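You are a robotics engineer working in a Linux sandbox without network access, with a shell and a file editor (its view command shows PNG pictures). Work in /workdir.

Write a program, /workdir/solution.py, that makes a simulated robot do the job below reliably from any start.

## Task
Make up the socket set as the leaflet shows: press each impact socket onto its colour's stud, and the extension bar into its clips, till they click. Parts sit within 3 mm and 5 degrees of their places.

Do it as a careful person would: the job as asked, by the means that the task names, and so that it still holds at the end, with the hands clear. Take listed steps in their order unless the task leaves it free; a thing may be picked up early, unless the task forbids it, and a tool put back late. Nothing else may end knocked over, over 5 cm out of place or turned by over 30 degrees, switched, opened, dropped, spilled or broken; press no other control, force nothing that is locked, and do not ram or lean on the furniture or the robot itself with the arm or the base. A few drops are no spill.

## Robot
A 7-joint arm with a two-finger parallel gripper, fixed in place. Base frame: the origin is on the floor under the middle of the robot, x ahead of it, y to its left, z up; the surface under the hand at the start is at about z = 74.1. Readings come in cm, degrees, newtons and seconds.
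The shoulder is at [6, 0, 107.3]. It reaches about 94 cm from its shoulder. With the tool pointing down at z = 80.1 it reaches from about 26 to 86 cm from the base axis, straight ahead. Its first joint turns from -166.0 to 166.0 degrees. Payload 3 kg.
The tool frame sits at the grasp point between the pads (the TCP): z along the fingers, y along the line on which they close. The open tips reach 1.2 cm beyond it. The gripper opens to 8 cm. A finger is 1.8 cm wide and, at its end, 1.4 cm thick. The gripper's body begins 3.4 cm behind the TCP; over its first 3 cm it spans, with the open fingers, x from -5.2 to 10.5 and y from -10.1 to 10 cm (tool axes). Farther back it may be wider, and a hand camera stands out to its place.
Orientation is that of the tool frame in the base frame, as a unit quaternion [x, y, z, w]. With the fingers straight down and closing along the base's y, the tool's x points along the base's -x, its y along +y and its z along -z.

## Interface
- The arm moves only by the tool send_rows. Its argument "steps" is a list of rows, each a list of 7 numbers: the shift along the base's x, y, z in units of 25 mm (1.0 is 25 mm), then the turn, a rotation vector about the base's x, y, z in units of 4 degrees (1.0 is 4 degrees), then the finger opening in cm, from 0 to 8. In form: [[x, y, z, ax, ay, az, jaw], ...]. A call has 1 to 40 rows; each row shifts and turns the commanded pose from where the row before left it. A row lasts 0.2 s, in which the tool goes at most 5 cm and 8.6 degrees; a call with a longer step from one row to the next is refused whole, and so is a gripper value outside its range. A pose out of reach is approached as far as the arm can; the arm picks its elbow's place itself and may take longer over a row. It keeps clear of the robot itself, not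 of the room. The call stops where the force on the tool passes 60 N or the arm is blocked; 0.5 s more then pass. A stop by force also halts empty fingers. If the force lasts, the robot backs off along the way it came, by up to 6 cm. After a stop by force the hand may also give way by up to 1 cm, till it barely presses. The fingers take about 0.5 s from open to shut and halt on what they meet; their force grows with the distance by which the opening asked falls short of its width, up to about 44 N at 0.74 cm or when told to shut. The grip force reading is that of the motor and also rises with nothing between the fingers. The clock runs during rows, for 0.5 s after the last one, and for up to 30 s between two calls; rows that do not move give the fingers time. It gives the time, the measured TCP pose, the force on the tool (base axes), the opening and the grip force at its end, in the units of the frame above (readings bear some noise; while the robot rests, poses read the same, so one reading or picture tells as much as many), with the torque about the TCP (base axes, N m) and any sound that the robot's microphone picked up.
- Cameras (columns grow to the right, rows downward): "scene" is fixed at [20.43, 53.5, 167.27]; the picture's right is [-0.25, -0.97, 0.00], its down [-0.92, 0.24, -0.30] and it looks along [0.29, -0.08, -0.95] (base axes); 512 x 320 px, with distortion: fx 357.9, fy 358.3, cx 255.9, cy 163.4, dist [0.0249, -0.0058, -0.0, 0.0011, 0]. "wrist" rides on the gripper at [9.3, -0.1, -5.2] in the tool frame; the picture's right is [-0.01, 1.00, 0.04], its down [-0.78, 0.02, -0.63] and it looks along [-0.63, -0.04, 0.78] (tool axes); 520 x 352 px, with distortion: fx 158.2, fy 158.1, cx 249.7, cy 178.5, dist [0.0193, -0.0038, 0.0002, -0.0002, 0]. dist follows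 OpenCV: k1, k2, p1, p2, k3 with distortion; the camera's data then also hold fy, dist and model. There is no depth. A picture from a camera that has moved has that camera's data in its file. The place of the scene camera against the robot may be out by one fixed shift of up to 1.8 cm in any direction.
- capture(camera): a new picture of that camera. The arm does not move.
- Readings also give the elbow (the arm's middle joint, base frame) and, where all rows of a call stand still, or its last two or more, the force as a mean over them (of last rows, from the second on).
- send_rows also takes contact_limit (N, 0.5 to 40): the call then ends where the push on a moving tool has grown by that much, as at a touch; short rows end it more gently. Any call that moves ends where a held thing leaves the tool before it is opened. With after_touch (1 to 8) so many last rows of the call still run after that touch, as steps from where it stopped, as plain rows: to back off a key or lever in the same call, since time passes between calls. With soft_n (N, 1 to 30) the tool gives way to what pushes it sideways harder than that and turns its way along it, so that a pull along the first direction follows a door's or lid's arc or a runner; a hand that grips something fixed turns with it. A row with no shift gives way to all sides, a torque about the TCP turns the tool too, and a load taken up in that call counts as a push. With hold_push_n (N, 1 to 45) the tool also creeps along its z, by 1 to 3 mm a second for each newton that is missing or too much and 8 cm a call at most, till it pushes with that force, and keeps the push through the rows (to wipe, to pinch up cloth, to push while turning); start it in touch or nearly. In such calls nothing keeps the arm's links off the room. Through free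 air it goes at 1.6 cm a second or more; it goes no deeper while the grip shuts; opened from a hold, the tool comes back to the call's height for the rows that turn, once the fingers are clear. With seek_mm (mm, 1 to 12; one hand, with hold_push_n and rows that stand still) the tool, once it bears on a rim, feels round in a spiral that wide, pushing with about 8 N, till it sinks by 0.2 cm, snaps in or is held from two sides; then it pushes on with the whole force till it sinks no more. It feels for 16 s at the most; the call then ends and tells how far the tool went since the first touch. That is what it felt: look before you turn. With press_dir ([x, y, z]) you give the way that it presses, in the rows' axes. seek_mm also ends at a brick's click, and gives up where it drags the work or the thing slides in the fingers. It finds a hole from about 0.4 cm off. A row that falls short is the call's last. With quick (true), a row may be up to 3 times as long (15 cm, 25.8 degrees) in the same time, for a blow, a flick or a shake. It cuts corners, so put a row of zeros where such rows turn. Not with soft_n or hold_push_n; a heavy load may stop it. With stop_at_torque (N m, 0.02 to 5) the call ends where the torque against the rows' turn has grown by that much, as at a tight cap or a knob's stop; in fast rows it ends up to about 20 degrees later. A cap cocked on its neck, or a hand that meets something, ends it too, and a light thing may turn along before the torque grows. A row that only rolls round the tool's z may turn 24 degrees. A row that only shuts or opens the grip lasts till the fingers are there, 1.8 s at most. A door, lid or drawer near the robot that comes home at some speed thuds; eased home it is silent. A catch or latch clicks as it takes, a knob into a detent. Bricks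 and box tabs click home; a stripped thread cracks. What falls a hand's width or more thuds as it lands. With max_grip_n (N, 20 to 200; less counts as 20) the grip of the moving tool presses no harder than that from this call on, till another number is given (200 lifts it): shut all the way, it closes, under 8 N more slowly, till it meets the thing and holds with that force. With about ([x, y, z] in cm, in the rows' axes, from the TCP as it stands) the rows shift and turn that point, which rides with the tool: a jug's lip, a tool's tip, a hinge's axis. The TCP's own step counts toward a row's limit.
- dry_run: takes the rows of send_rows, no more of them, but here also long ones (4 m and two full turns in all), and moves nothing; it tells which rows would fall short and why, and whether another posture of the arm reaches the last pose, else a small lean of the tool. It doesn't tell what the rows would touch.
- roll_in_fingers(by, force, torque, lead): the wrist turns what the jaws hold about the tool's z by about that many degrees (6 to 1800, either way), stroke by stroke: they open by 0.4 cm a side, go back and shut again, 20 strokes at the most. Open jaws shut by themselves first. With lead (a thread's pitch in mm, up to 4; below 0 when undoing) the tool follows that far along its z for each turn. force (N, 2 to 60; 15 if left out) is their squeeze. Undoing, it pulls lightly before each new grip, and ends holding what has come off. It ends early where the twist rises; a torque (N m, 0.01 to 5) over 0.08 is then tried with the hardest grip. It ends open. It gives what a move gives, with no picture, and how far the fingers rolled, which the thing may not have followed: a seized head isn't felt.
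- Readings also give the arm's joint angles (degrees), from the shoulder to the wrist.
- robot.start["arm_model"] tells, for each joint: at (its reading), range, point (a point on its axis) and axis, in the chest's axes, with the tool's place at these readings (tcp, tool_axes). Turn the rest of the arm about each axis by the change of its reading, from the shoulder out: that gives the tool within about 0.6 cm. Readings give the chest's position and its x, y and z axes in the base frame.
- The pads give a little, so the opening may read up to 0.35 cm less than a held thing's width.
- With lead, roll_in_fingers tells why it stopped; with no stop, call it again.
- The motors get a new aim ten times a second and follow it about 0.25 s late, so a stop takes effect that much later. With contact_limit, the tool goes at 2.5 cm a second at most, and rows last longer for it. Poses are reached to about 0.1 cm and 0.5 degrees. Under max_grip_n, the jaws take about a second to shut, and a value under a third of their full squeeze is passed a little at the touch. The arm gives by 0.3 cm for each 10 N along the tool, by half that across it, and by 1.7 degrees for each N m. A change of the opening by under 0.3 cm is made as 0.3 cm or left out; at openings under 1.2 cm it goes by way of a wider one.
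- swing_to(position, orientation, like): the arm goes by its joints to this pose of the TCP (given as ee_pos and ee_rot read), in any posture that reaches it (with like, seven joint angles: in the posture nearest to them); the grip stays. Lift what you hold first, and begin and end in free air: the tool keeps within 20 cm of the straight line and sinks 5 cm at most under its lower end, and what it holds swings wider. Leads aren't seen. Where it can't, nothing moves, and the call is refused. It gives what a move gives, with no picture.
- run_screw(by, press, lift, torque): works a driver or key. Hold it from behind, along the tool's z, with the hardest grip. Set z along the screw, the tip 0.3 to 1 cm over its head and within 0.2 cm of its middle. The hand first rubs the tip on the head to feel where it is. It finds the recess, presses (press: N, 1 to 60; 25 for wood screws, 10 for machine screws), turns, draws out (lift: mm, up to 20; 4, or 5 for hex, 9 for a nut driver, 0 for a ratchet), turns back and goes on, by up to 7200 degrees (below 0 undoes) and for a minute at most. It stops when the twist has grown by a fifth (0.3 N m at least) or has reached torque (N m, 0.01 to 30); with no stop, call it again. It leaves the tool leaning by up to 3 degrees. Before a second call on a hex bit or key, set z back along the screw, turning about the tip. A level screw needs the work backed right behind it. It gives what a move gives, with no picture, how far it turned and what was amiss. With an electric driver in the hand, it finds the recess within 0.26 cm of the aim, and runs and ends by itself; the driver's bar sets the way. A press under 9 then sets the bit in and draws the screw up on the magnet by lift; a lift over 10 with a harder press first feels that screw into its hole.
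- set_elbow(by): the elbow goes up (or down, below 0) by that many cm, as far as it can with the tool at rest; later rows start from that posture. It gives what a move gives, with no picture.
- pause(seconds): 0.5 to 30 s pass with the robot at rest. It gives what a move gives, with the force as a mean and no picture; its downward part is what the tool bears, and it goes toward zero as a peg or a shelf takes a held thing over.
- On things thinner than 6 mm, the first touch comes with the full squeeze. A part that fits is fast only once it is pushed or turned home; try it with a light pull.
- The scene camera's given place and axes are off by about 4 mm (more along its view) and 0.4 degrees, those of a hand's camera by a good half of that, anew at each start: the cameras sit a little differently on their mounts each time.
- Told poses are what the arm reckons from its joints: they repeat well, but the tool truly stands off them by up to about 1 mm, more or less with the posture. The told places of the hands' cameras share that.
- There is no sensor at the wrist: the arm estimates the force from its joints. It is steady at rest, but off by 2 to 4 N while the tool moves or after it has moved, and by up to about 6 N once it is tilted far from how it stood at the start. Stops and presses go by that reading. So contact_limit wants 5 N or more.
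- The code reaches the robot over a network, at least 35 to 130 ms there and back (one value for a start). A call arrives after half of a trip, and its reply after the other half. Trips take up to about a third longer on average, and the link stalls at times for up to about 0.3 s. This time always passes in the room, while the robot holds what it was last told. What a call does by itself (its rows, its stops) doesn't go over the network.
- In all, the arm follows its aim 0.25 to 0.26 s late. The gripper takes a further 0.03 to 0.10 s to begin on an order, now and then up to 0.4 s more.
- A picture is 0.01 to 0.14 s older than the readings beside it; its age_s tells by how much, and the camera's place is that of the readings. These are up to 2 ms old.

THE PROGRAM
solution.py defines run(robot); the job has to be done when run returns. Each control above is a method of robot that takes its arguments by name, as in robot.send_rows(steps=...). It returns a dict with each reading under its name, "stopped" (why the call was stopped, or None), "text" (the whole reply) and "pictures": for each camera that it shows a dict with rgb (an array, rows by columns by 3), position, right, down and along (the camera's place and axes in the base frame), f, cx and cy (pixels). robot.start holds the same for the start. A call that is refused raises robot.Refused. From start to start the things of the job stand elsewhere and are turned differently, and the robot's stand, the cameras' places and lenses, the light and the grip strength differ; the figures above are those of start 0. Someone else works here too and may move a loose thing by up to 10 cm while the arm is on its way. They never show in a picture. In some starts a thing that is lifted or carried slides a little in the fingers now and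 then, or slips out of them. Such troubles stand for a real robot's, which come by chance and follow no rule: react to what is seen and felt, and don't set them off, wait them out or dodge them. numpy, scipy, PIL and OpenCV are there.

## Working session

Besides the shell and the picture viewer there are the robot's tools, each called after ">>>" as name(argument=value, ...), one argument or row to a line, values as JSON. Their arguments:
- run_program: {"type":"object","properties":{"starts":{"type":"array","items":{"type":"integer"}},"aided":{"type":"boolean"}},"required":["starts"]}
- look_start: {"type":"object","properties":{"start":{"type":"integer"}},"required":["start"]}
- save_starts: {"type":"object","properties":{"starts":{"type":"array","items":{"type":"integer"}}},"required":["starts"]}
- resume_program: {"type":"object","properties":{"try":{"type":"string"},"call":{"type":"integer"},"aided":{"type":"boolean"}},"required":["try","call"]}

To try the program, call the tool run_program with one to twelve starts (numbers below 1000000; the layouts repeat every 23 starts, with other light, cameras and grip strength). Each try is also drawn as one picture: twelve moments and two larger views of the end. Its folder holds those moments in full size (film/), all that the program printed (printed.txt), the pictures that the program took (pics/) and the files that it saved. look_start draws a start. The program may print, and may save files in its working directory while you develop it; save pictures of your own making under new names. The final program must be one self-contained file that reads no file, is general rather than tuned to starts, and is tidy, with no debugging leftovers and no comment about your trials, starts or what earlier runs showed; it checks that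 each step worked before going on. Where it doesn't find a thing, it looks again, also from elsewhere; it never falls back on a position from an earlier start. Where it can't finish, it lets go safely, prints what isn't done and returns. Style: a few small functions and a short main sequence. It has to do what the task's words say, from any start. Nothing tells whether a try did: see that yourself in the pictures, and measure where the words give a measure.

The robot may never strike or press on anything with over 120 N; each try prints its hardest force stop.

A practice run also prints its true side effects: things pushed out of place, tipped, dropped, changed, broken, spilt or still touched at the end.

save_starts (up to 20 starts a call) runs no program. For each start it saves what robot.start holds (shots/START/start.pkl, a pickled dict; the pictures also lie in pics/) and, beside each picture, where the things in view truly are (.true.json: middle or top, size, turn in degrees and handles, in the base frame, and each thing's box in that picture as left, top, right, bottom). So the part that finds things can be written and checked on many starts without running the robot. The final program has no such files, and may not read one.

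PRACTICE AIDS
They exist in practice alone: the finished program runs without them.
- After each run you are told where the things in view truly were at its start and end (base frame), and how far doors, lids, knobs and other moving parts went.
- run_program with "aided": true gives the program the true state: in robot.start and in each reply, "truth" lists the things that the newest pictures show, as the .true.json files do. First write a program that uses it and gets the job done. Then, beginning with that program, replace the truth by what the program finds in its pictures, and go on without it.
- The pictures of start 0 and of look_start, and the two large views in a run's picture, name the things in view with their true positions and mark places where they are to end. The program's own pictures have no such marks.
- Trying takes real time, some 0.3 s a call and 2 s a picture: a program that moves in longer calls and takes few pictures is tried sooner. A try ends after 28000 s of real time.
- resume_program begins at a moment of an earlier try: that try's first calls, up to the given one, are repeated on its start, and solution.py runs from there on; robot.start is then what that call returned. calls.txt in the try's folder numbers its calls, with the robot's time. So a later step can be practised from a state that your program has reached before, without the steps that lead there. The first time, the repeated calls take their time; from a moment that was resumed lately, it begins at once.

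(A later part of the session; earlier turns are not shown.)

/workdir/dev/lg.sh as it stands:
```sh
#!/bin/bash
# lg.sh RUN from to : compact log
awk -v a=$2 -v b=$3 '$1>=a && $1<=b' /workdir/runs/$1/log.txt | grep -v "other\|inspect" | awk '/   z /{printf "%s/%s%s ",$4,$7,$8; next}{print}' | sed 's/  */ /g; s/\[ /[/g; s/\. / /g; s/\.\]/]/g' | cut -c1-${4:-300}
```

```bash
cd /workdir; cat src/40_view.py src/50_edges.py src/52_holder.py src/60_bench.py
```

```text
# ---------------------------------------------------------------- pictures


def tint(colour):
    """A vector that hardly changes in a shadow: its heading is the hue, its length the saturation."""
    return np.log(colour + 0.03) @ unit(np.float32([[1, 0, -1], [-1, 2, -1]])).T


def sample(image, pixels):
    """The image's values at these pixels; NaN outside of it."""
    flat = pixels.reshape(-1, 2).astype(np.float32)
    rows = np.pad(flat, ((0, 1024 - len(flat) % 1024), (0, 0))).reshape(-1, 1024, 2)
    values = cv2.remap(image, rows, None, cv2.INTER_LINEAR, borderValue=(np.nan,) * 4)
    return values.reshape(-1, *image.shape[2:])[:len(flat)].reshape(pixels.shape[:-1] + image.shape[2:])


def known_mean(values, least=0.5):
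    """The mean along the last axis without the NaNs; it fades if less than that share is known."""
    return np.nansum(values, -1) / np.maximum(np.isfinite(values).sum(-1), least * values.shape[-1])


class Camera:
    """What is learnt about a camera: its white, and the errors of its told data
    (shift, turn, and shift of the picture's centre)."""

    def __init__(self):
        self.white, self.error = None, np.zeros(8)

    def learn_white(self, colours, share):
        """Take this share of the colours, the lightest that aren't overexposed, for white."""
        colours = np.reshape(colours, (-1, 3))
        colours = colours[np.nan_to_num(colours.max(1), nan=255) < 252]
        if len(colours):
            self.white = np.median(colours[colours.min(1) >= np.quantile(colours.min(1), 1 - share)], 0)


class View:
    """One picture, with the means to go between it and the base frame."""

    def __init__(self, picture, camera):
        self.camera, self.rgb = camera, picture["rgb"].astype(np.float32)
        self.told = frame(picture["position"], np.array(picture["along"]), np.array(picture["right"]))
        self.focal = np.array([picture["f"], picture.get("fy", picture["f"])])
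        self.centre = np.array([picture["cx"], picture["cy"]]) - 0.5
        self.distortion = np.array(picture.get("dist", np.zeros(5)), float)
        self.widest = np.sum((0.56 * np.array(self.rgb.shape[1::-1]) / self.focal) ** 2)

    @property
    def pose(self):
        return self.told @ shift(self.camera.error[:3]) @ turn(self.camera.error[3:6])

    @property
    def eye(self):
        return apply(self.told, self.camera.error[:3])

    def relative_to(self, pose):
        """The same picture, with this pose in the place of the base frame."""
        view = copy(self)
        view.told = inv(pose) @ self.told
        return view

    def distort(self, flat):
        x, y = flat[..., 0], flat[..., 1]
        k1, k2, p1, p2, k3 = self.distortion
        r = np.minimum(x * x + y * y, self.widest)
        gain = 1 + r * (k1 + r * (k2 + r * k3)) + 2 * np.clip(p1 * y + p2 * x, -0.1, 0.1)
        return np.stack([x * gain + p2 * r, y * gain + p1 * r], -1)

    def project(self, points):
        local = apply(inv(self.pose), points)
        flat = local[..., :2] / np.maximum(local[..., 2:], 0.01)
        return self.distort(flat) * self.focal + self.centre + self.camera.error[6:]

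    def rays(self, pixels):
        flat = seen = (pixels - self.centre - self.camera.error[6:]) / self.focal
        for _ in range(8):
            flat = flat + seen - self.distort(flat)
        return unit(flat @ self.pose[:3, :2].T + self.pose[:3, 2])

    def zoom(self, points):
        """Pixels to a cm at these points."""
        return self.focal[0] / np.maximum(apply(inv(self.pose), points)[..., 2], 1)

    def read(self, layer, points):
        return sample(layer, self.project(points))

    def cover(self, points):
        """A mask of what the convex hull of these points covers."""
        corners = np.clip(self.project(points), -5000, 5000).round().astype(np.int32)
        mask = np.zeros(self.rgb.shape[:2], np.uint8)
        return cv2.dilate(cv2.fillConvexPoly(mask, cv2.convexHull(corners), 1), np.ones((5, 5))) > 0

    def blank_hand(self, tool, jaw):
        """Mark the pixels that show the gripper itself as unknown."""
        for side in (-1, 1):
            finger = finger_points(jaw, side)
            outer = np.vstack([finger[13::2], finger[-5::2] - Z])
            for piece in (finger[:18], np.vstack([outer, outer - 1.7 * side * Y])):
                self.rgb[self.cover(apply(tool, piece))] = np.nan
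        self.rgb[self.cover(apply(tool, grid([2.0], np.linspace(-11, 11, 9), [-3.4, -6.5])))] = np.nan

    def develop(self):
        """Work out the layers in which things are sought."""
        colour = cv2.GaussianBlur(self.rgb, (3, 3), 0.5) / self.camera.white
        self.tint, self.value = tint(colour), colour.max(-1) + 0.02
        self.likenesses = {WHITE: ramp(norm(self.tint), 0.26, 0.14)}
        self.ground = np.maximum(self.likeness(TABLE_COLOUR), self.likeness(BOARD_COLOUR))
        return self

    def likeness(self, colour):
        """For each pixel, from 0 to 1, how like this colour it is, be it light or dark."""
        if colour not in self.likenesses:
            self.likenesses[colour] = (ramp(abs(wrap(heading(self.tint) - colour.hue)) - colour.spread, 6, -1)
                                       * ramp(norm(self.tint) / colour.saturation, 0.5, 0.95))
        return self.likenesses[colour]
# ---------------------------------------------------------------- fitting outlines to edges
# An outline is an array of points, each with the direction of the edge that it lies on.


def arc(radius, height, degrees):
    return np.stack([radius * ring(degrees) + height * Z, ring(degrees + 90)], 1)


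def line(start, end, count):
    points = np.linspace(start, end, count)
    return np.stack([points, np.tile(unit(points[-1] - points[0]), (count, 1))], 1)


def carry(pose, outlines):
    return np.concatenate(outlines) @ pose[:3, :3].T + [pose[:3, 3], np.zeros(3)]


def polygon(flats, half_width, height):
    corners = half_width / np.cos(np.pi / flats) * ring((np.arange(flats + 1) + 0.5) * 360 / flats) + height * Z
    return np.concatenate([line(0.8 * a + 0.2 * b, 0.2 * a + 0.8 * b, 4) for a, b in zip(corners, corners[1:])])


def part_outline(part, eye, rolled):
    """The edges that the part shows to this eye, all in its own frame. The polygon on its
    end is left out unless it is known how the part is rolled."""
    facing, half = heading(eye), part.length / 2
    if part.is_socket:
        sides, ends = [(part.radius, -0.9 * half, 0.9 * half)], [(part.radius, -half), (part.radius, half)]
        pieces = [arc(part.radius, height, facing + np.linspace(-55, 55, 12)) for height in part.band]
    else:
        sides = [(radius, low + 0.7, high - 0.2) for radius, low, high in part.sections[:2]]
        ends, pieces = [(part.radius, -half), (part.sections[2, 0], half)], []
    for (radius, low, high), side in product(sides, (-1, 1)):
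        grazing = radius * ring(facing + side * np.degrees(np.arccos(min(1, radius / norm(eye[:2])))))
        pieces.append(line(grazing + low * Z, grazing + high * Z, int(6 + 1.8 * (high - low))))
    end_on = norm(eye[:2]) - part.radius < 0.12 * abs(eye[2])
    pieces = [] if end_on else pieces
    for (radius, end), (flats, half_width) in zip(ends, part.ends):
        openness = unit(eye - end * Z)[2] * np.sign(end)
        if openness > 0.3:
            around = facing + np.arange(0, 360, 15)
            pieces += [arc(radius, end, around if end_on else around[5:-4])] * int(radius > 1.2 * half_width)
            pieces += [polygon(flats, half_width, end)] * int(rolled or not pieces)
        elif not end_on:
            pieces.append(arc(radius, end, facing + 180 * (openness > 0) + np.linspace(-65, 65, 12)))
    return np.concatenate(pieces)


def hidden(points, eye, blockers):
    """Which points lie behind one of these (part, pose)."""
    steps = points[:, None] + np.arange(0.3, 9, 0.5)[:, None] * unit(eye - points)[:, None]
    behind = np.zeros(len(points), bool)
    for part, pose in blockers:
        behind |= part.gap(pose, steps).min(1) < -0.08
    return behind


def contrast_across(view, outline, offsets, lightness):
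    """For each point of an outline: its pixel, the normal there, and the contrast along that normal,
    in which a change of mere lightness counts by the given share."""
    pixels = view.project(outline[:, 0])
    along = unit(view.project(outline[:, 0] + 0.01 * outline[:, 1]) - pixels)
    normals = along[:, ::-1] * [1, -1]
    across = pixels[:, None] + offsets[:, None] * normals[:, None]
    profiles = sum(sample(view.rgb, across + step * along[:, None]) for step in (-1, 0, 1)) / 3
    change = ndimage.gaussian_filter1d(profiles / view.camera.white, 1.6, 1, order=1, mode="nearest", truncate=2.5)
    return pixels, normals, norm(change - (1 - lightness) * change.mean(-1, keepdims=True))


def find_edges(view, outline, reach, blockers=(), lightness=0.4):
    """The edge within reach (cm) of each point of an outline: its place, its normal,
    and whether there is one (NaN where the point is not in sight)."""
    reach = np.clip(reach * view.zoom(outline[:, :1]), 1.6, 14)
    offsets = np.arange(-reach.max() - 1.5, reach.max() + 1.6, 0.5)
    pixels, normals, contrast = contrast_across(view, outline, offsets, lightness)
    seen = ~np.any(np.isnan(contrast) & (abs(offsets) < reach / 2), 1) & ~hidden(outline[:, 0], view.eye, blockers)
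    before, middle, after, offsets = contrast[:, :-2], contrast[:, 1:-1], contrast[:, 2:], offsets[1:-1]
    peaks = np.where((middle >= before) & (middle > after) & (abs(offsets) < reach), middle, 0)
    best = np.arange(len(peaks)), np.argmax(peaks * np.exp(-(offsets / reach) ** 2 / 2), 1)
    found = peaks[best] > 0.003
    offset = offsets + (before - after) / np.minimum(before - 2 * middle + after, -1e-6) / 4
    return pixels + np.where(found, offset[best], 0)[:, None] * normals, normals, np.where(seen, found, np.nan)


def fit_outline(views, outline_for, guess, reaches, pull, **options):
    """The values for which outline_for(values, view) lies on the edges in the views while pull(values)
    stays small, and for each view the share of the outline in sight that then lies on an edge."""
    def errors(values):
        return np.concatenate([np.sum((view.project(outline_for(values, view)[:, 0]) - places) * normals, 1)
                               for view, (places, normals, _) in zip(views, edges)] + [pull(values)])

    values = np.array(guess, float)
    for reach in reaches:
        edges = [find_edges(view, outline_for(values, view), reach, **options) for view in views]
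        found = np.concatenate([found for _, _, found in edges])
        start = left = errors(values)
        slopes = np.stack([errors(values + nudge) - start for nudge in 1e-3 * np.eye(len(values))], 1) / 1e-3
        for tolerance in np.geomspace(10 * reach, max(2 * reach, 0.4), 8):
            weights = np.ones(len(start))
            weights[:len(found)] = (found == 1) / np.hypot(tolerance, left[:len(found)])
            change = np.linalg.lstsq(slopes * weights[:, None], -start * weights, rcond=None)[0]
            left = start + slopes @ change
        values = values + change
    zooms = [view.zoom(outline_for(values, view)[:, 0]) for view in views]
    on_edge = found * (abs(errors(values)[:len(found)]) < np.maximum(0.9, 0.06 * np.concatenate(zooms)))
    on_edge = np.split(on_edge, np.cumsum([len(zoom) for zoom in zooms])[:-1])
    return values, np.array([known_mean(points, 0.25) for points in on_edge])
# ---------------------------------------------------------------- finding the holder

SCALES = (0.94, 1.0, 1.06)


def spot_holder(view, centre, span, scales, seated=()):
    """The best (score, pose, scale) of the holder at the height of the centre and within span of it."""
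    step = 0.5
    across = np.arange(-span - 14, span + 14, step)
    cells = (centre + grid(across, across, [0])).reshape(len(across), -1, 3)
    pixels, seated = view.project(cells), {part.colour: part for part in seated}
    plate = np.nan_to_num(sample(view.likeness(WHITE), pixels), nan=0.3)
    marks = [(plate / 8, np.array([x, y, 0])) for x in (-10.5, -5.8, 5.8, 10.5) for y in (-7.2, 2.3)]
    for _, _, x, y, colour in SOCKETS.values():
        if colour in seated:
            middles = cells.reshape(-1, 3) + seated[colour].length / 2 * Z
            mark = rate_socket(view, seated[colour], middles, np.tile(Z, (len(middles), 1))).reshape(plate.shape)
        else:
            pale = colour._replace(saturation=0.7 * colour.saturation)
            mark = cv2.blur(np.nan_to_num(sample(view.likeness(pale), pixels), nan=0.2), (7, 7))
        marks.append((mark.astype(np.float32), np.array([x, y, 0])))
    best, inner = (0, None, None), np.arange(-span, span, step)
    for yaw, scale in product(range(0, 360, 4), scales):
        total = 0
        for mark, place in marks:
            i, j, _ = np.round((14 + scale * apply(turn(yaw * Z), place)) / step).astype(int)
            total = total + mark[i:i + len(inner), j:j + len(inner)]
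        if total.max() > best[0]:
            i, j = np.unravel_index(total.argmax(), total.shape)
            best = total.max(), shift(centre + [inner[i], inner[j], 0]) @ turn(yaw * Z), scale
    return best


def holder_outline():
    """The rims of the coloured discs, at nominal size."""
    return np.concatenate([carry(shift([x, y, 0]), [arc(radius + DISC_MARGIN, 0, np.arange(0, 360, 12))])
                           for radius, _, x, y, _ in SOCKETS.values()])


def fit_holder(views, pose, scale, reaches, calibrate=False):
    """The pose and scale of the bare holder; with calibrate, the errors of the camera's data are learnt too."""
    camera, shape = views[0].camera, holder_outline()
    spread = np.array([9, 9, 9, 90, 9] + [0.3, 0.3, 0.3, 0.4, 0.4, 0.4, 1.5, 1.5] * calibrate)

    def placed(values):
        return shift(values[:3]) @ pose @ turn(values[3] * Z), scale + values[4] / 10

    def outline_for(values, view):
        if calibrate:
            camera.error = values[5:]
        holder, size = placed(values)
        return carry(holder, [shape * [[size], [1]]])

    guess = np.r_[np.zeros(5), camera.error][:len(spread)]
    values, on_edge = fit_outline(views, outline_for, guess, reaches, pull=lambda values: values / spread)
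    return *placed(values), on_edge


def sight_holder(view, near, span):
    """The pose and scale of the bare holder as this view alone shows them, or None."""
    score, pose, scale = spot_holder(view, near, span, SCALES)
    pose, scale, on_edge = fit_holder([view], pose, scale, (0.8, 0.5, 0.3))
    return (pose, scale) if score > 3.5 and on_edge[0] > 0.7 else None


def calibrate(views, near):
    """Learn the camera's errors and its white from the views in which the holder stands as in the
    last one that shows it; gives the holder's pose and scale, or None if there are too few such views."""
    sightings = [(view, *sighting) for view in views if (sighting := sight_holder(view, near, 14))]
    sightings = [(view, pose, scale) for view, pose, scale in sightings
                 if norm((pose - sightings[-1][1])[:2, 3]) < 2.5 and angle(pose[:3, 0], sightings[-1][1][:3, 0]) < 2]
    if len(sightings) < 5:
        return None
    views, poses, scales = zip(*sightings)
    eyes, middles = np.array([view.eye for view in views]), np.array(poses)[:, :3, 3]
    across = np.eye(3) - unit(middles - eyes)[:, None] * unit(middles - eyes)[..., None]
    middle = np.linalg.solve(across.sum(0), np.einsum("nij,nj->i", across, eyes))
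    scale = np.median(scales * norm(middle - eyes) / norm(middles - eyes))
    pose, scale, on_edge = fit_holder(views, frame(middle, Z, poses[-1][:3, 0]), scale,
                                      (0.9, 0.8, 0.6, 0.4, 0.25), calibrate=True)
    views = [view for view, share in zip(views, on_edge) if share > 0.75]
    if len(views) < 6 or sum(norm(view.eye - middle) < 26 for view in views) < 3:
        return None
    pose, scale, _ = fit_holder(views, pose, scale, (0.25, 0.15), calibrate=True)
    disc = apply(pose, scale * ([*SOCKETS[15][2:4], 0] + 1.2 * ring(np.arange(0, 360, 15))))
    views[0].camera.learn_white([view.read(view.rgb, disc) for view in views], 0.5)
    return pose, scale


def track_holder(view, pose, scale, seated, blockers, reach=0.5):
    """The share of the holder's discs and seated sockets that the view bears out, and its pose near this one."""
    shape = [holder_outline() * [[scale], [1]]]
    shape += [carry(part.seat, [part_outline(part, apply(inv(pose @ part.seat), view.eye), False)[::2]])
              for part in seated]

    def placed(values):
        return pose @ shift([*values[:2], 0]) @ turn(values[2] * Z)

    values, on_edge = fit_outline([view], lambda values, _: carry(placed(values), shape), np.zeros(3),
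                                  np.geomspace(reach, 0.15, 5), lambda values: values / [0.5, 0.5, 3],
                                  blockers=blockers + [(part, pose @ part.seat) for part in seated])
    return on_edge[0], placed(values)
# ---------------------------------------------------------------- the bench

CELL = 0.4
MAP_CORNER = np.array([-20.0, -110.0])
MAP_SHAPE = (350, 550)
LEAFLET_LEAN = 19.5
Barrier = namedtuple("Barrier", "pose half_width lean height")  # the pose is at its foot, with x inward


def opened(mask, radius):
    """The mask without its parts that are narrower than twice this radius."""
    return distance_to(distance_to(~mask) > radius) <= radius


def distance_to(mask):
    return np.minimum(CELL * cv2.distanceTransform(np.uint8(~mask), cv2.DIST_L2, cv2.DIST_MASK_PRECISE), 99)


def signed_distance(mask):
    return np.where(mask, CELL / 2 - distance_to(~mask), distance_to(mask) - CELL / 2)


def patches(mask, least_area):
    labels, count = ndimage.label(mask)
    return [labels == i + 1 for i in np.nonzero(np.bincount(labels[mask])[1:] * CELL ** 2 > least_area)[0]]


def rectangle_round(mask):
    corners = cv2.boxPoints(cv2.minAreaRect(cv2.findNonZero(np.uint8(mask))))
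    return cv2.fillConvexPoly(np.zeros(mask.shape, np.uint8), np.int32(np.round(corners)), 1) > 0


def straight_runs(points):
    """Yields a pose in the middle of each long straight run among these level points, with y along it."""
    normals = ring(np.arange(0, 180, 0.5))
    while len(points) > 40:
        bins = np.round(points @ normals.T / 0.8).astype(int) + 200
        votes = np.array([np.bincount(column, minlength=400) for column in bins.T])
        best, offset = np.unravel_index(votes.argmax(), votes.shape)
        if votes.max() < 35:
            return
        pose = frame(np.median(points[bins[:, best] == offset], 0), Z, normals[best])
        points = points[abs(bins[:, best] - offset) > 2]
        yield pose


class Bench:
    """What is known of the table and of the things on it."""

    def __init__(self, holder, scale, views):
        self.holder, self.scale = holder, scale
        self.table = holder[2, 3] - scale * PLATE[2]
        self.parts = make_parts(scale)
        self.cells = grid(*(corner + CELL * np.arange(n) for corner, n in zip(MAP_CORNER, MAP_SHAPE)),
                          [self.table]).reshape(*MAP_SHAPE, 3)
        self.rest_distance = distance_to(np.zeros(MAP_SHAPE, bool))
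        self.chart(views)

    def placed(self, without=None):
        return [(part, self.holder @ part.seat if part.clicked else part.pose)
                for part in self.parts if part is not without and (part.clicked or part.pose is not None)]

    def chart(self, views):
        """Map the bare table, the boards on it, and the leaflets and walls round it."""
        green, wood = (np.fmax.reduce([view.read(view.likeness(colour), self.cells + height * Z) for view in views])
                       for colour, height in ((TABLE_COLOUR, 0), (BOARD_COLOUR, self.scale * BOARD_HEIGHT)))
        boards = sorted((rectangle_round(patch) for patch in patches(opened(wood > 0.6, 1.0), 80)),
                        key=lambda board: norm(self.cells[board] - self.holder[:3, 3]).min())
        wooden, foreign = (np.any(some + [np.zeros(MAP_SHAPE, bool)], 0) for some in (boards, boards[2:]))
        self.board_distance, self.foreign_distance = signed_distance(wooden), signed_distance(foreign)
        self.bare = np.any(patches(opened(green > 0.6, 0.5), 60), 0) & ~wooden
        low = self.bare | (self.board_distance < 0.7) | (self.holder_gap(self.cells) < 0.7)
        border = opened(np.isfinite(green) & ~low, 3) & (distance_to(low) < 1.2 * CELL)
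        eyes = np.array([view.eye for view in views] + [np.zeros(3)])
        self.barriers = []
        for run, flip in product(straight_runs(self.cells[border]), (0, 180)):
            depths = apply(inv(run @ turn(flip * Z)), eyes)[:, 0]
            if depths.max() < -3 and depths[-1] < -25:
                self.barriers += self.barriers_along(run @ turn(flip * Z), low, np.isfinite(green) & ~low, views)
        widest = max(self.barriers, key=lambda barrier: barrier.half_width * barrier.lean, default=None)
        self.barriers = [barrier for barrier in self.barriers  # a leaflet's open side is no barrier
                         if not barrier.lean or angle(barrier.pose[:3, 0], widest.pose[:3, 0]) < 45]

    def barriers_along(self, pose, low, tall, views):
        """Yields the wall, or the leaflets, whose foot is on this pose's y axis."""
        if np.sum(apply(inv(pose), self.cells[self.bare])[:, 0] > 3) * CELL ** 2 < 60:
            yield Barrier(pose, 200, 0, 200)
            return
        along = np.arange(-100, 100, 0.2)
        before, behind = (self.read_map(np.float32(mask), apply(pose, along[:, None] * Y + depth * X)) == 1
                          for mask, depth in ((low, -1.5), (tall, 1.2)))
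        runs, count = ndimage.label(ndimage.binary_closing(behind, np.ones(12)))
        for foot in (runs == run + 1 for run in range(count)):
            middle, half = pose @ shift(along[foot].mean() * Y), np.ptp(along[foot]) / 2 + 0.2
            if half > 7 and before[foot].mean() > 0.6:
                edge = [line(-half * Y, half * Y, 60)]
                (depth, yaw), _ = fit_outline(views, lambda v, _: carry(middle @ shift(v[0] * X) @ turn(v[1] * Z), edge),
                                              np.zeros(2), (0.8, 0.5, 0.3), lambda values: values)
                yield Barrier(middle @ shift((depth - 0.35) * X) @ turn(yaw * Z), half, LEAFLET_LEAN, 29)

    def chart_rests(self, views, middle):
        """Map the bar's rests round a place from these close views; they are of a redder wood than the boards."""
        near = (norm((self.cells - middle)[..., :2]) < 12) & (self.board_distance < -1)
        redder = []
        for view in views:
            hue, wood = heading(cv2.blur(view.tint, (3, 3))), view.likeness(BOARD_COLOUR) > 0.7
            usual = np.median(heading(view.tint)[wood]) if wood.any() else BOARD_COLOUR.hue
            layer = np.float32(ramp(abs(usual - 16 - hue), 13, 10) * ramp(norm(view.tint), 0.1, 0.2))
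            for part, pose in self.placed():
                layer[view.cover(apply(pose, part.hull()))] = np.nan
            redder.append(view.read(layer, self.cells[near] + 1.5 * Z))
        near[near] = known_mean(np.transpose(redder), 0.1) > 0.5
        self.rest_distance = signed_distance(ndimage.binary_opening(near, np.ones((2, 2)))) - 0.45

    def read_map(self, layer, points):
        return np.nan_to_num(sample(layer, ((points[..., :2] - MAP_CORNER) / CELL)[..., ::-1]), nan=99)

    def barrier_gap(self, points):
        gap = np.full(points.shape[:-1], 99.0)
        for pose, half_width, slope, height in self.barriers:
            local = apply(inv(pose), points)
            front = -local @ turn(slope * Y)[:3, 0]
            gap = np.minimum(gap, solid_gap(front, abs(local[..., 1]) - half_width, local[..., 2] - height))
        return gap

    def clutter_gap(self, points):
        """Distance from things that are only roughly known: the bar's rests, and all on another kit's boards."""
        return np.minimum(*(solid_gap(self.read_map(distance, points), points[..., 2] - self.table - height)
                            for distance, height in ((self.rest_distance, 2.5), (self.foreign_distance, 7.5))))

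    def holder_gap(self, points):
        local = apply(inv(self.holder), points) / self.scale
        return self.scale * np.minimum.reduce([solid_gap(*np.moveaxis(abs(local - middle) - half, -1, 0))
                                               for middle, half in HOLDER_BOXES])

    def gap(self, points, without=None):
        """Distance of each point from the nearest known thing."""
        height = points[..., 2] - self.table
        boards = solid_gap(self.read_map(self.board_distance, points), height - self.scale * BOARD_HEIGHT)
        gap = np.minimum.reduce([height, boards, self.barrier_gap(points)])
        near = (height < 12) & (norm(points - self.holder[:3, 3]) < 22)
        gap[near] = np.minimum(gap[near], self.holder_gap(points[near]))
        for part, pose in self.placed(without):
            near = norm(points - pose[:3, 3]) < part.length / 2 + 8
            gap[near] = np.minimum(gap[near], part.gap(pose, points[near]))
        return gap

    def free_spot(self, part, shoulder):
        """A place on bare table, well within reach, with room for the hand round it."""
        spots = self.cells[self.bare]
        room = np.minimum(distance_to(~self.bare)[self.bare], self.holder_gap(spots))
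        for other, pose in self.placed(part):
            room = np.minimum(room, other.gap(pose, spots) - 1)
        merit = (np.minimum(room, 12) + np.minimum(room, part.length / 2 + 4) * 3
                 + np.minimum(self.barrier_gap(spots), 25) + np.minimum(self.clutter_gap(spots), 12)
                 - (norm((spots - shoulder)[:, :2]) - 54) ** 2 / 40 - norm(spots - self.holder[:3, 3]) / 15)
        return spots[np.argmax(merit)]

    def search_grid(self, start, shoulder):
        """Places spread over all of the table that is within reach, the nearest to this pose first."""
        places = self.cells[::50, ::50][(distance_to(self.bare) < 10)[::50, ::50]]
        places = places[(abs(norm((places - shoulder)[:, :2]) - 58) < 36) & (self.barrier_gap(places) > -5)]
        return places[np.argsort(norm(places - start[:3, 3]))]
```

```bash
cd /workdir; cat src/54_parts.py
```

```text
# ---------------------------------------------------------------- finding the parts


def facing_points(view, middles, axes):
    """A function that lays points (toward the eye, sideways, along the axis) on each of these cylinders."""
    toward = view.eye - middles
    toward = unit(toward - axes * np.sum(toward * axes, -1, keepdims=True))
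    frames = np.stack([toward, np.cross(axes, toward), axes], 1)
    return lambda points: view.project(middles[:, None] + points @ frames)


def hoops(radius, heights, degrees):
    return np.vstack([radius * ring(np.array(degrees)) + height * Z for height in heights])


def rate_socket(view, part, middles, axes):
    """From 0 to 1, how well the view shows this socket at each of these places:
    a band of its colour on a body that is darker than the band and than the ground."""
    place, radius, length = facing_points(view, middles, axes), part.radius, part.length
    near = np.where(np.sum((view.eye - middles) * axes, -1) > 0, 1, -1)[:, None, None] * Z + X + Y
    low, high = part.band
    band, above, below = (place(hoops(radius, heights, range(-56, 57, 28)))
                          for heights in ([low + 0.3, high - 0.3], [high + 0.38], [low - 0.35, -0.43 * length]))
    inside, outside = (place(near * np.vstack([
        hoops(radius + out, [-0.4 * length, 0, 0.4 * length], (-88, 88)),
        hoops(radius + out, [length / 2 + max(out, 0)], range(100, 261, 40)),
        hoops(radius + max(out, 0), [-length / 2 - out], range(-60, 61, 40))])) for out in (-0.22, 0.3))
    likeness = view.likeness(part.colour)
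    light = known_mean(sample(view.value, band), 0.1) + 1e-3
    stands_out = np.maximum(ramp(sample(view.value, outside) / sample(view.value, inside), 1.0, 1.5),
                            ramp(sample(view.ground, outside) - sample(view.ground, inside), 0, 0.7))
    score = known_mean(sample(likeness, band)) * known_mean(stands_out, 0.7) ** 2
    score *= known_mean(ramp(sample(view.value, inside), 0.6, 0.3)) * np.where(axes[:, 2] < -0.5, 0.6, 1)
    end = place(near * np.vstack([hoops(share * radius, [length / 2], range(0, 360, 60)) for share in (0.5, 0.85)]))
    as_light = sample(view.value, end) / (known_mean(sample(view.value, outside), 0.1)[:, None] + 1e-3)
    score *= known_mean(1 - sample(view.ground, end) * ramp(as_light, 0.5, 0.8), 0.2)
    for wall in (above, below):
        share = sample(view.value, wall) / light[:, None]
        unlike = ramp(share, 0.9, 0.4) if part.colour == WHITE else 1 - sample(likeness, wall) * ramp(share, 0.4, 0.9)
        score *= 0.1 + 0.9 * known_mean(unlike)
    return score * (ramp(light, 0.2, 0.4) if part.colour == WHITE else ramp(light, 0.08, 0.14))


def rate_bar(view, part, middles, axes):
    """From 0 to 1, how well the view shows the bar at each of these places: grey, and unlike what is beside it."""
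    place, score = facing_points(view, middles, axes), 1
    (thick, start, neck), (shaft, _, _), (tip, _, end) = part.sections
    for radius, heights, outward in ((thick, np.linspace(start + 0.4, neck - 0.3, 3), None),
                                     (shaft, np.linspace(neck + 1.1, 0, 4), None),
                                     (tip, np.linspace(1.5, end - 0.5, 5), None),
                                     (thick, [start + 0.4], -Z), (tip, [end - 0.4], Z)):
        inner = hoops(0.6 * radius, heights, (-90, 90))
        outer = hoops(radius + 0.5, heights, (-90, 90)) if outward is None else inner + (0.6 + radius / 2) * outward
        inner, outer = place(inner), place(outer)
        unlike = (ramp(norm(sample(view.tint, inner) - sample(view.tint, outer)), 0.04, 0.25)
                  + 0.5 * ramp(abs(np.log(sample(view.value, inner) / sample(view.value, outer))), 0.1, 0.6))
        grey = sample(view.likeness(WHITE), inner) * ramp(sample(view.value, inner), 0.1, 0.22)
        score = score * (0.1 + 0.9 * known_mean(grey * np.minimum(unlike, 1), 0.3)) ** (1 if outward is None else 0.4)
    return score


def rate(views, part, middles, axes):
    scores = [(rate_socket if part.is_socket else rate_bar)(view, part, middles, axes) for view in views]
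    return np.prod(np.maximum(scores, 1e-6), 0) ** (1 / len(views))


def seed_rays(view, part, height, near, within):
    """Rays through the pixels that look most like the part's band or shaft, where they pass near that place."""
    size = int(view.focal[0] * part.radius / max(view.eye[2] - height, 8)) // 2 * 2 + 3
    if part.is_socket:
        darkest = cv2.erode(np.nan_to_num(view.value, nan=1), np.ones((size + 2, size + 2)))
        promise = view.likeness(part.colour) * ramp(view.value / darkest, 1, 4) * ramp(darkest, 0.5, 0.25)
        promise = np.nan_to_num(promise * ramp(view.value, 0.08, 0.5 if part.colour == WHITE else 0.2))
    else:
        grey = np.nan_to_num(view.likeness(WHITE) * ramp(view.value, 0.1, 0.3))
        promise = grey - cv2.blur(grey, (4 * size + 1,) * 2)
    promise = cv2.GaussianBlur(promise, (0, 0), size / 5)
    rows, columns = np.nonzero((promise == cv2.dilate(promise, np.ones((size, size)))) & (promise > 0.04))
    rays = view.rays(np.stack([columns, rows], 1)[np.argsort(-promise[rows, columns])])
    spots = view.eye + rays * (height - view.eye[2]) / np.minimum(rays[:, 2:], -0.01)
    return rays[norm((spots - near)[:, :2]) < within][:150]


def improve(views, part, middles, axes, spreads):
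    """Hill-climb from each of these places; gives the scores, middles and axes reached."""
    random, rows = np.random.default_rng(0), np.arange(len(middles))
    for spread in spreads:
        moves, tilts = random.normal(0, spread, (2, 40, 3)) * np.linspace(0, 1.5, 40)[:, None]
        middles, axes = middles[:, None] + moves * [1, 1, 0.3], unit(axes[:, None] + tilts * [1, 1, 0.3] / part.length)
        scores = rate(views, part, middles.reshape(-1, 3), axes.reshape(-1, 3)).reshape(len(rows), -1)
        scores, middles, axes = (values[rows, scores.argmax(1)] for values in (scores, middles, axes))
    return scores, middles, axes


def spot_part(view, part, ground, near, within, count=4):
    """The likeliest (score, pose) of the part, lying or standing a little over that ground height near a place."""
    ground += 0.45 if part.is_socket else 1
    rays = seed_rays(view, part, ground + 2, near, within)[:, None]
    if part.is_socket:
        axes = np.vstack([Z, -Z, ring(np.arange(0, 360, 20))])
        seen = part.band.mean() * axes - part.radius * unit(rays - axes * np.sum(rays * axes, -1, keepdims=True))
    else:
        axes = np.repeat(ring(np.arange(0, 360, 6)), 9, 0)
        seen = axes * np.tile(np.linspace(-6, 4, 9), 60)[:, None] + 0 * rays
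    heights = ground + np.array([part.rest_height(axis) for axis in axes]) + seen[..., 2]
    middles = view.eye + rays * ((heights - view.eye[2]) / rays[..., 2])[..., None] - seen
    if not len(rays):
        return []
    scores = rate([view], part, middles.reshape(-1, 3), np.tile(axes, (len(rays), 1))).reshape(len(rays), -1)
    scores[scores < np.sort(scores, 1)[:, -3:-2]] = 0
    best = np.unravel_index(np.argsort(-scores, None)[:10 * count], scores.shape)
    scores, middles, axes = improve([view], part, middles[best], axes[best[1]], (0.6, 0.5, 0.35, 0.25, 0.15))
    found = []
    for i in np.argsort(-scores):
        if all(norm(middles[i] - pose[:3, 3]) > 1.5 or axes[i] @ pose[:3, 2] < 0.7 for _, pose in found):
            found.append((scores[i], frame(middles[i], axes[i])))
    return found[:count]


def fit_part(views, part, pose, reaches, spread, blockers=(), rolled=False):
    """The pose, near this one, at which the part's outline lies on the edges, and the share of it that does in
    each view. The spread tells how far it may be off: along the base's x, y and z, and in swing, lean and roll."""
    level = frame(pose[:3, 3], pose[:3, 2])
    shapes = {view: part_outline(part, apply(inv(pose), view.eye), rolled) for view in views}

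    def placed(values):
        return shift(values[:3]) @ level @ turn(values[3:]) @ inv(level) @ pose

    values, on_edge = fit_outline(views, lambda values, view: carry(placed(values), [shapes[view]]), np.zeros(6),
                                  reaches, lambda values: values / spread, blockers=blockers,
                                  lightness=0.4 if part.is_socket else 0.12)
    return placed(values), on_edge


def find_roll(views, part, pose):
    """The pose, rolled round the part's axis as the polygons on its ends and the numbers on a socket show.
    A number is printed at each corner of the square hole."""
    rolls, around = np.arange(0, 180, 2), np.arange(0, 360, 2)
    merit = np.zeros(len(rolls))
    for view in views:
        eye = apply(inv(pose), view.eye)
        for end, shape in zip((-part.length / 2, part.length / 2), part.ends):
            openness = unit(eye - end * Z)[2] * np.sign(end)
            if openness > 0.2:
                outlines = np.concatenate([carry(pose @ turn(roll * Z), [polygon(*shape, end)]) for roll in rolls])
                contrast = contrast_across(view, outlines, np.arange(-2, 2.1, 0.5), 1)[2][:, 4]
                strength = known_mean(np.sqrt(contrast).reshape(len(rolls), -1))
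                merit += openness * (strength - strength.mean()) / (strength.mean() + 0.02)
        if part.is_socket:
            wall = hoops(part.radius, part.length * np.linspace(-0.37, -0.14, 8), around)
            ink = np.log(view.read(view.value, apply(pose, wall)).reshape(8, -1).max(0))
            weight = np.isfinite(ink) * ramp(np.sum(unit(eye - wall[:len(around)]) * ring(around), 1), 0.25, 0.8)
            numbers = ramp(abs(wrap(around - rolls[:, None] - 45, 90)) * np.radians(part.radius) / part.ends[0][1], 1.15, 0.85)
            shading = np.c_[np.ones(len(around)), ring(around)[:, :2]] * weight[:, None]
            flatten = (np.eye(len(around)) - shading @ np.linalg.pinv(shading)) * weight
            merit += weight.max() * unit(numbers @ flatten.T) @ unit(flatten @ np.nan_to_num(ink))
    return pose @ turn(rolls[merit.argmax()] * Z)


def measure_part(views, part, pose, blockers=(), reach=0.5, spread=(1, 1, 0.4, 15, 15, 10)):
    """The part's exact pose near this one, and the share of its outline that each view bears out."""
    for reaches in ((reach, 0.7 * reach), (0.3, 0.2)):
        pose, _ = fit_part(views, part, pose, reaches, spread, blockers)
    pose, sight = find_roll(views, part, pose), unit(pose[:3, 3] - views[0].eye)
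    fits = [fit_part(views, part, shift(depth * sight) @ pose, (0.17, 0.14, 0.12), spread, blockers, rolled=True)
            for depth in ((0, -0.5, 0.5) if len(views) == 1 else (0,))]
    return max(fits, key=lambda fit: fit[1].sum())


def gather_leads(bench, views, part):
    """The poses at which these distant views seem to show the part, the likeliest first."""
    hits = [(score, pose, index) for index, view in enumerate(views)
            for score, pose in spot_part(view, part, bench.table, bench.holder[:3, 3], 70)
            if bench.barrier_gap(pose[:3, 3]) > -1]
    if not hits:
        return []
    scores, poses, sources = map(np.array, zip(*hits))
    near = norm(poses[:, None, :2, 3] - poses[:, :2, 3]) < 2
    support = sum((near * scores * (sources == source)).max(1) for source in set(sources)) + scores / 100
    leads = []
    for i in np.argsort(-support):
        if support[i] > 0.04 and all(norm((poses[i] - lead)[:2, 3]) > 6 for lead in leads):
            leads.append(poses[i])
    return leads[:4]


def identify(bench, views, part, near, within=14):
    """The (merit, pose) of the part near a place, as all of these close views bear it out."""
    grounds = [bench.table] + [bench.holder[2, 3]] * int(bench.holder_gap(near) < 4)
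    glimpses = sorted(((score, pose, view) for view, ground in product(views, grounds)
                       for score, pose in spot_part(view, part, ground, near, within, 3)), key=first)
    starts = []
    for _, pose, view in glimpses[-5:]:
        sight = view.eye - pose[:3, 3]
        middles = pose[:3, 3] + np.arange(-1.5, 3, 0.25)[:, None] * sight / sight[2] * (len(views) > 1)
        for axis in (pose[:3, 2], -pose[:3, 2]):
            starts.append((middles[rate(views, part, middles, np.tile(axis, (len(middles), 1))).argmax()], axis))
    best = 0, None
    if starts:
        scores, middles, axes = improve(views, part, *map(np.array, zip(*starts)), (0.6, 0.5, 0.35, 0.25, 0.15))
        for i in np.argsort(-scores)[:3]:
            if scores[i] > max(0.03, scores.max() / 3):
                pose, shares = measure_part(views, part, frame(middles[i], axes[i]), bench.placed(part))
                score = rate(views, part, pose[None, :3, 3], pose[None, :3, 2])[0]
                best = max(best, (score * shares.min() ** 3 * (bench.barrier_gap(pose[:3, 3]) > 0.4), pose), key=first)
    return best
```

```bash
cd /workdir; for s in 0 4 5 8 12 14; do echo "== $s"; grep '!!' runs/018_start$s/log.txt | awk '{$2="";$3="";printf "%s; ",$0}' | sed 's/  */ /g'; echo; done; head -30 runs/018_start5/calls.txt | cut -c1-260
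```

```text
== 0
23 REACH; 24 nocalib; 36 survey; 118 refind holder; 191 REACH; 214 REACH; 217 REACH; 247 REACH; 248 nograsp 15; 248 nopick 15; 252 nograsp 15; 252 nopick 15; 256 nograsp 15; 256 nopick 15; 260 nograsp 15; 260 nopick 15; 326 wiggle; 420 REACH; 436 REACH; 462 REACH; 465 REACH; 
== 4
23 REACH; 50 REACH; 70 wiggle; 103 wiggle; 136 wiggle; 224 REACH; 245 wiggle; 289 REACH; 302 REACH; 305 miss 15; 315 REACH; 318 survey; 326 miss 15; 328 REACH; 333 miss 15; 335 REACH; 340 REACH; 343 miss 15; 403 REACH; 412 REACH; 425 wiggle; 438 REACH; 443 REACH; 446 REACH; 455 REACH; 477 REACH; 478 REACH; 507 STOP stopped in row 13: the force on the tool changed by as much; 508 nopick ex; 
== 5
94 wiggle; 105 REACH; 108 REACH; 260 REACH; 278 REACH; 312 REACH; 335 REACH; 342 REACH; 372 REACH; 373 REACH; 377 REACH; 411 REACH; 416 REACH; 
== 8
90 STOP stopped in row 5: the held thing left the tool; the commande; 92 lost; 175 REACH; 176 REACH; 177 REACH; 180 REACH; 181 nopick 17; 183 REACH; 190 STOP stopped in row 12: the force on the tool changed by as much; 191 nopick 17; 197 REACH; 198 REACH; 199 REACH; 204 STOP stopped in row 3: the held thing left the tool; the commande; 206 nopick 17; 208 REACH; 234 REACH; 235 REACH; 236 REACH; 243 REACH; 244 REACH; 245 REACH; 258 REACH; 259 REACH; 262 REACH; 282 wiggle; 305 STOP stopped in row 14: the force on the tool changed by as much; 311 REACH; 314 REACH; 315 REACH; 316 REACH; 319 REACH; 320 nopick 15; 322 REACH; 329 STOP stopped in row 13: the force on the tool changed by as much; 330 nopick 15; 336 REACH; 337 REACH; 338 REACH; 346 REACH; 347 REACH; 351 REACH; 352 REACH; 353 REACH; 363 REACH; 384 wiggle; 405 REACH; 418 REACH; 427 REACH; 431 REACH; 489 REACH; 490 REACH; 491 REACH; 499 REACH; 500 REACH; 504 REACH; 505 REACH; 506 REACH;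 516 REACH; 519 REACH; 587 miss ex; 599 survey; 605 miss ex; 611 REACH; 614 miss ex; 618 REACH; 623 miss ex; 627 miss ex; 633 REACH; 636 miss ex; 644 REACH; 649 miss ex; 681 REACH; 
== 12
23 REACH; 27 REACH; 70 refind holder; 93 REACH; 123 REACH; 176 REACH; 177 REACH; 178 REACH; 185 REACH; 249 REACH; 253 REACH; 254 REACH; 255 REACH; 262 REACH; 313 REACH; 329 REACH; 330 REACH; 331 REACH; 338 REACH; 361 REACH; 384 miss 19; 411 REACH; 412 REACH; 413 REACH; 420 REACH; 
== 14
23 REACH; 48 wiggle; 83 wiggle; 131 REACH; 173 REACH; 174 REACH; 175 REACH; 179 REACH; 180 REACH; 181 REACH; 190 REACH; 191 REACH; 194 REACH; 228 REACH; 252 REACH; 253 REACH; 254 REACH; 261 REACH; 311 REACH; 320 REACH; 332 REACH; 334 REACH; 336 REACH; 337 nopick 21; 342 REACH; 343 nopick 21; 348 REACH; 349 nopick 21; 354 REACH; 355 nopick 21; 357 REACH; 361 REACH; 362 nopick 21; 366 REACH; 368 REACH; 369 nopick 21; 373 REACH; 375 REACH; 376 nopick 21; 381 REACH; 382 nopick 21; 387 REACH; 388 nopick 21; 389 REACH; 
1 0.1 s capture
2 2.7 s send_rows
3 2.8 s capture
4 4.8 s send_rows
5 4.8 s capture
6 6.8 s send_rows
7 6.8 s capture
8 8.8 s send_rows
9 8.9 s capture
10 10.7 s send_rows
11 10.7 s capture
12 13.1 s send_rows
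13 13.2 s capture
14 19.3 s send_rows
15 19.3 s capture
16 23.0 s send_rows
17 23.1 s capture
18 25.3 s send_rows
19 25.4 s capture
20 29.1 s send_rows
21 29.1 s capture
22 32.6 s send_rows
23 32.6 s capture
24 45.0 s send_rows
25 45.0 s capture
26 50.3 s send_rows
27 50.4 s capture
28 56.1 s send_rows
29 56.9 s send_rows
30 56.9 s capture
```

```bash
cd /workdir; dev/lg.sh 018_start5 0 60 200
```

```text
 3 3 look [56 52 104 0 10 0] [62 3 -7 118 0 69 -1] gap 8.01
 5 5 look [32 56 104 0 10 -0] [48 10 -17 109 3 72 -2] gap 8.01
 7 7 look [8 56 104 -0 10 -0] [37 11 -31 109 5 72 -4] gap 8.01
 9 9 look [-16 52 104 0 10 0] [24 4 -40 118 2 70 -2] gap 8.01
 11 11 look [-5 36 98 0 25 -0] [31 -13 -36 142 -6 74 6] gap 8.01
 13 13 look [45 36 98 -0 25 0] [54 -10 -9 142 -2 73 1] gap 8.01
 15 19 look [16 50 86 -0 0 -88] [42 14 -24 138 12 30 79] gap 8.01
 17 23 look [19 57 84 -0 25 1] [25 35 -7 101 4 69 -3] gap 8.01
 19 25 look [18 48 84 0 -15 1] [22 13 -2 151 9 1 -8] gap 8.01
 21 29 look [23 51 84 -25 2 86] [44 20 -16 131 -32 38 -54] gap 8.01
 23 33 look [20 48 86 0 -0 169] [13 11 7 141 -3 28 -167] gap 8.01
 23 33 calib [54.1 16.4 75.1] ax[0 0 1] err[0.13 -0.07 -0.46] tilt 0 1.07 [-0.11 0.05 0.48 -0.02 -0.22 -0.1 0.09 -0.03]
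 25 45 look [-8 85 85 0 -20 91] [0 68 -16 50 19 44 -98] gap 8.01
 25 45 id 24 1 0.85 [93.9 -11.4 75.8] ax[-0.01 -0 1 ] err[0.08 -0.11 -0 ] tilt 0
 27 50 look [-11 84 87 2 -40 -42] [9 60 -24 73 59 16 4] gap 8.01
 27 50 id 24 2 0.74 [93.9 -11.4 75.8] ax[-0 -0 1] err[0.08 -0.1 -0.02] tilt 0
 27 50 grasp 24 5.66 jaw 5.30 [-7.6 88.1 77.2 30 -40.3 -143.2] grip [-0.72 -0 1.39] [0.77 0 -0.64] spot [41.6 38.8 73.58] 0.12
81.78/1 30 57 look [-8 88 82 30 -40 -143] [-5 76 -12 44 76 37 92] gap 5.31
 30 57 pre 0.98 [-0.08 0.01 0.06] [93.9 -11.4 75.8] ax[-0 -0 1] err[0.08 -0.1 -0.02] tilt 0
 33 63 picked gap 3.69 of 3.70
 35 70 look [47 53 84 49 11 -77] [24 32 10 115 42 67 35] gap 3.69
 36 71 hand 1.00 [0.19 -0.05 -0.12] ang 3.25 roll -0.90 [41.5 38.8 82.9] ax[0.02 0.05 1 ] err[0.07 -0.09 0.09] tilt 0
77.26/2 77.25/6 42 81 set down [46.78 52.8 76.95 49.64 10.13 -74.34]
 44 85 look [47 51 87 0 -20 0] [49 13 -1 147 7 0 -6] gap 7.98
 44 85 id 24 1 0.88 [41.7 38.8 75.8] ax[-0.01 -0 1 ] err[0.18 -0.07 0.01] tilt 0
 46 89 look [47 50 84 0 -20 91] [38 16 2 146 -34 -4 -63] gap 7.98
 46 89 id 24 2 0.90 [41.7 38.9 75.8] ax[-0 -0 1] err[0.2 -0.05 -0.02] tilt 0
 46 89 grasp 24 0.13 jaw 5.30 [47.4 52.8 77.2 -0 -0.2 87.8] grip [0 0 1.45] [0 0 -1] spot [41.6 38.8 73.58] 0.27
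81.72/0 49 93 look [47 53 82 -0 -0 88] [24 24 22 131 -20 27 -74] gap 5.28
 49 93 pre 0.95 [-0.02 -0 0.01] [41.7 38.9 75.8] ax[-0 -0 1] err[0.2 -0.05 -0.02] tilt 0
 52 99 picked gap 3.75 of 3.70
 54 102 look [26 51 84 -0 0 74] [10 17 16 136 -11 28 -67] gap 3.75
 55 103 hand 1.00 [-0.09 -0.01 0.03] ang 0.32 roll -0.60 [51.5 22.5 82.7] ax[-0 0.01 1 ] err[0.11 -0.06 -0.09] tilt 1
 55 103 holder 0.97 [-0 0.01] yaw -4.56 [0.12 -0.06] -4.00
 55 103 holder 0.97 [-0 0.01] yaw -4.56 [0.12 -0.06] -4.00
80.25/-2 80.07/-1 79.83/-0 
```

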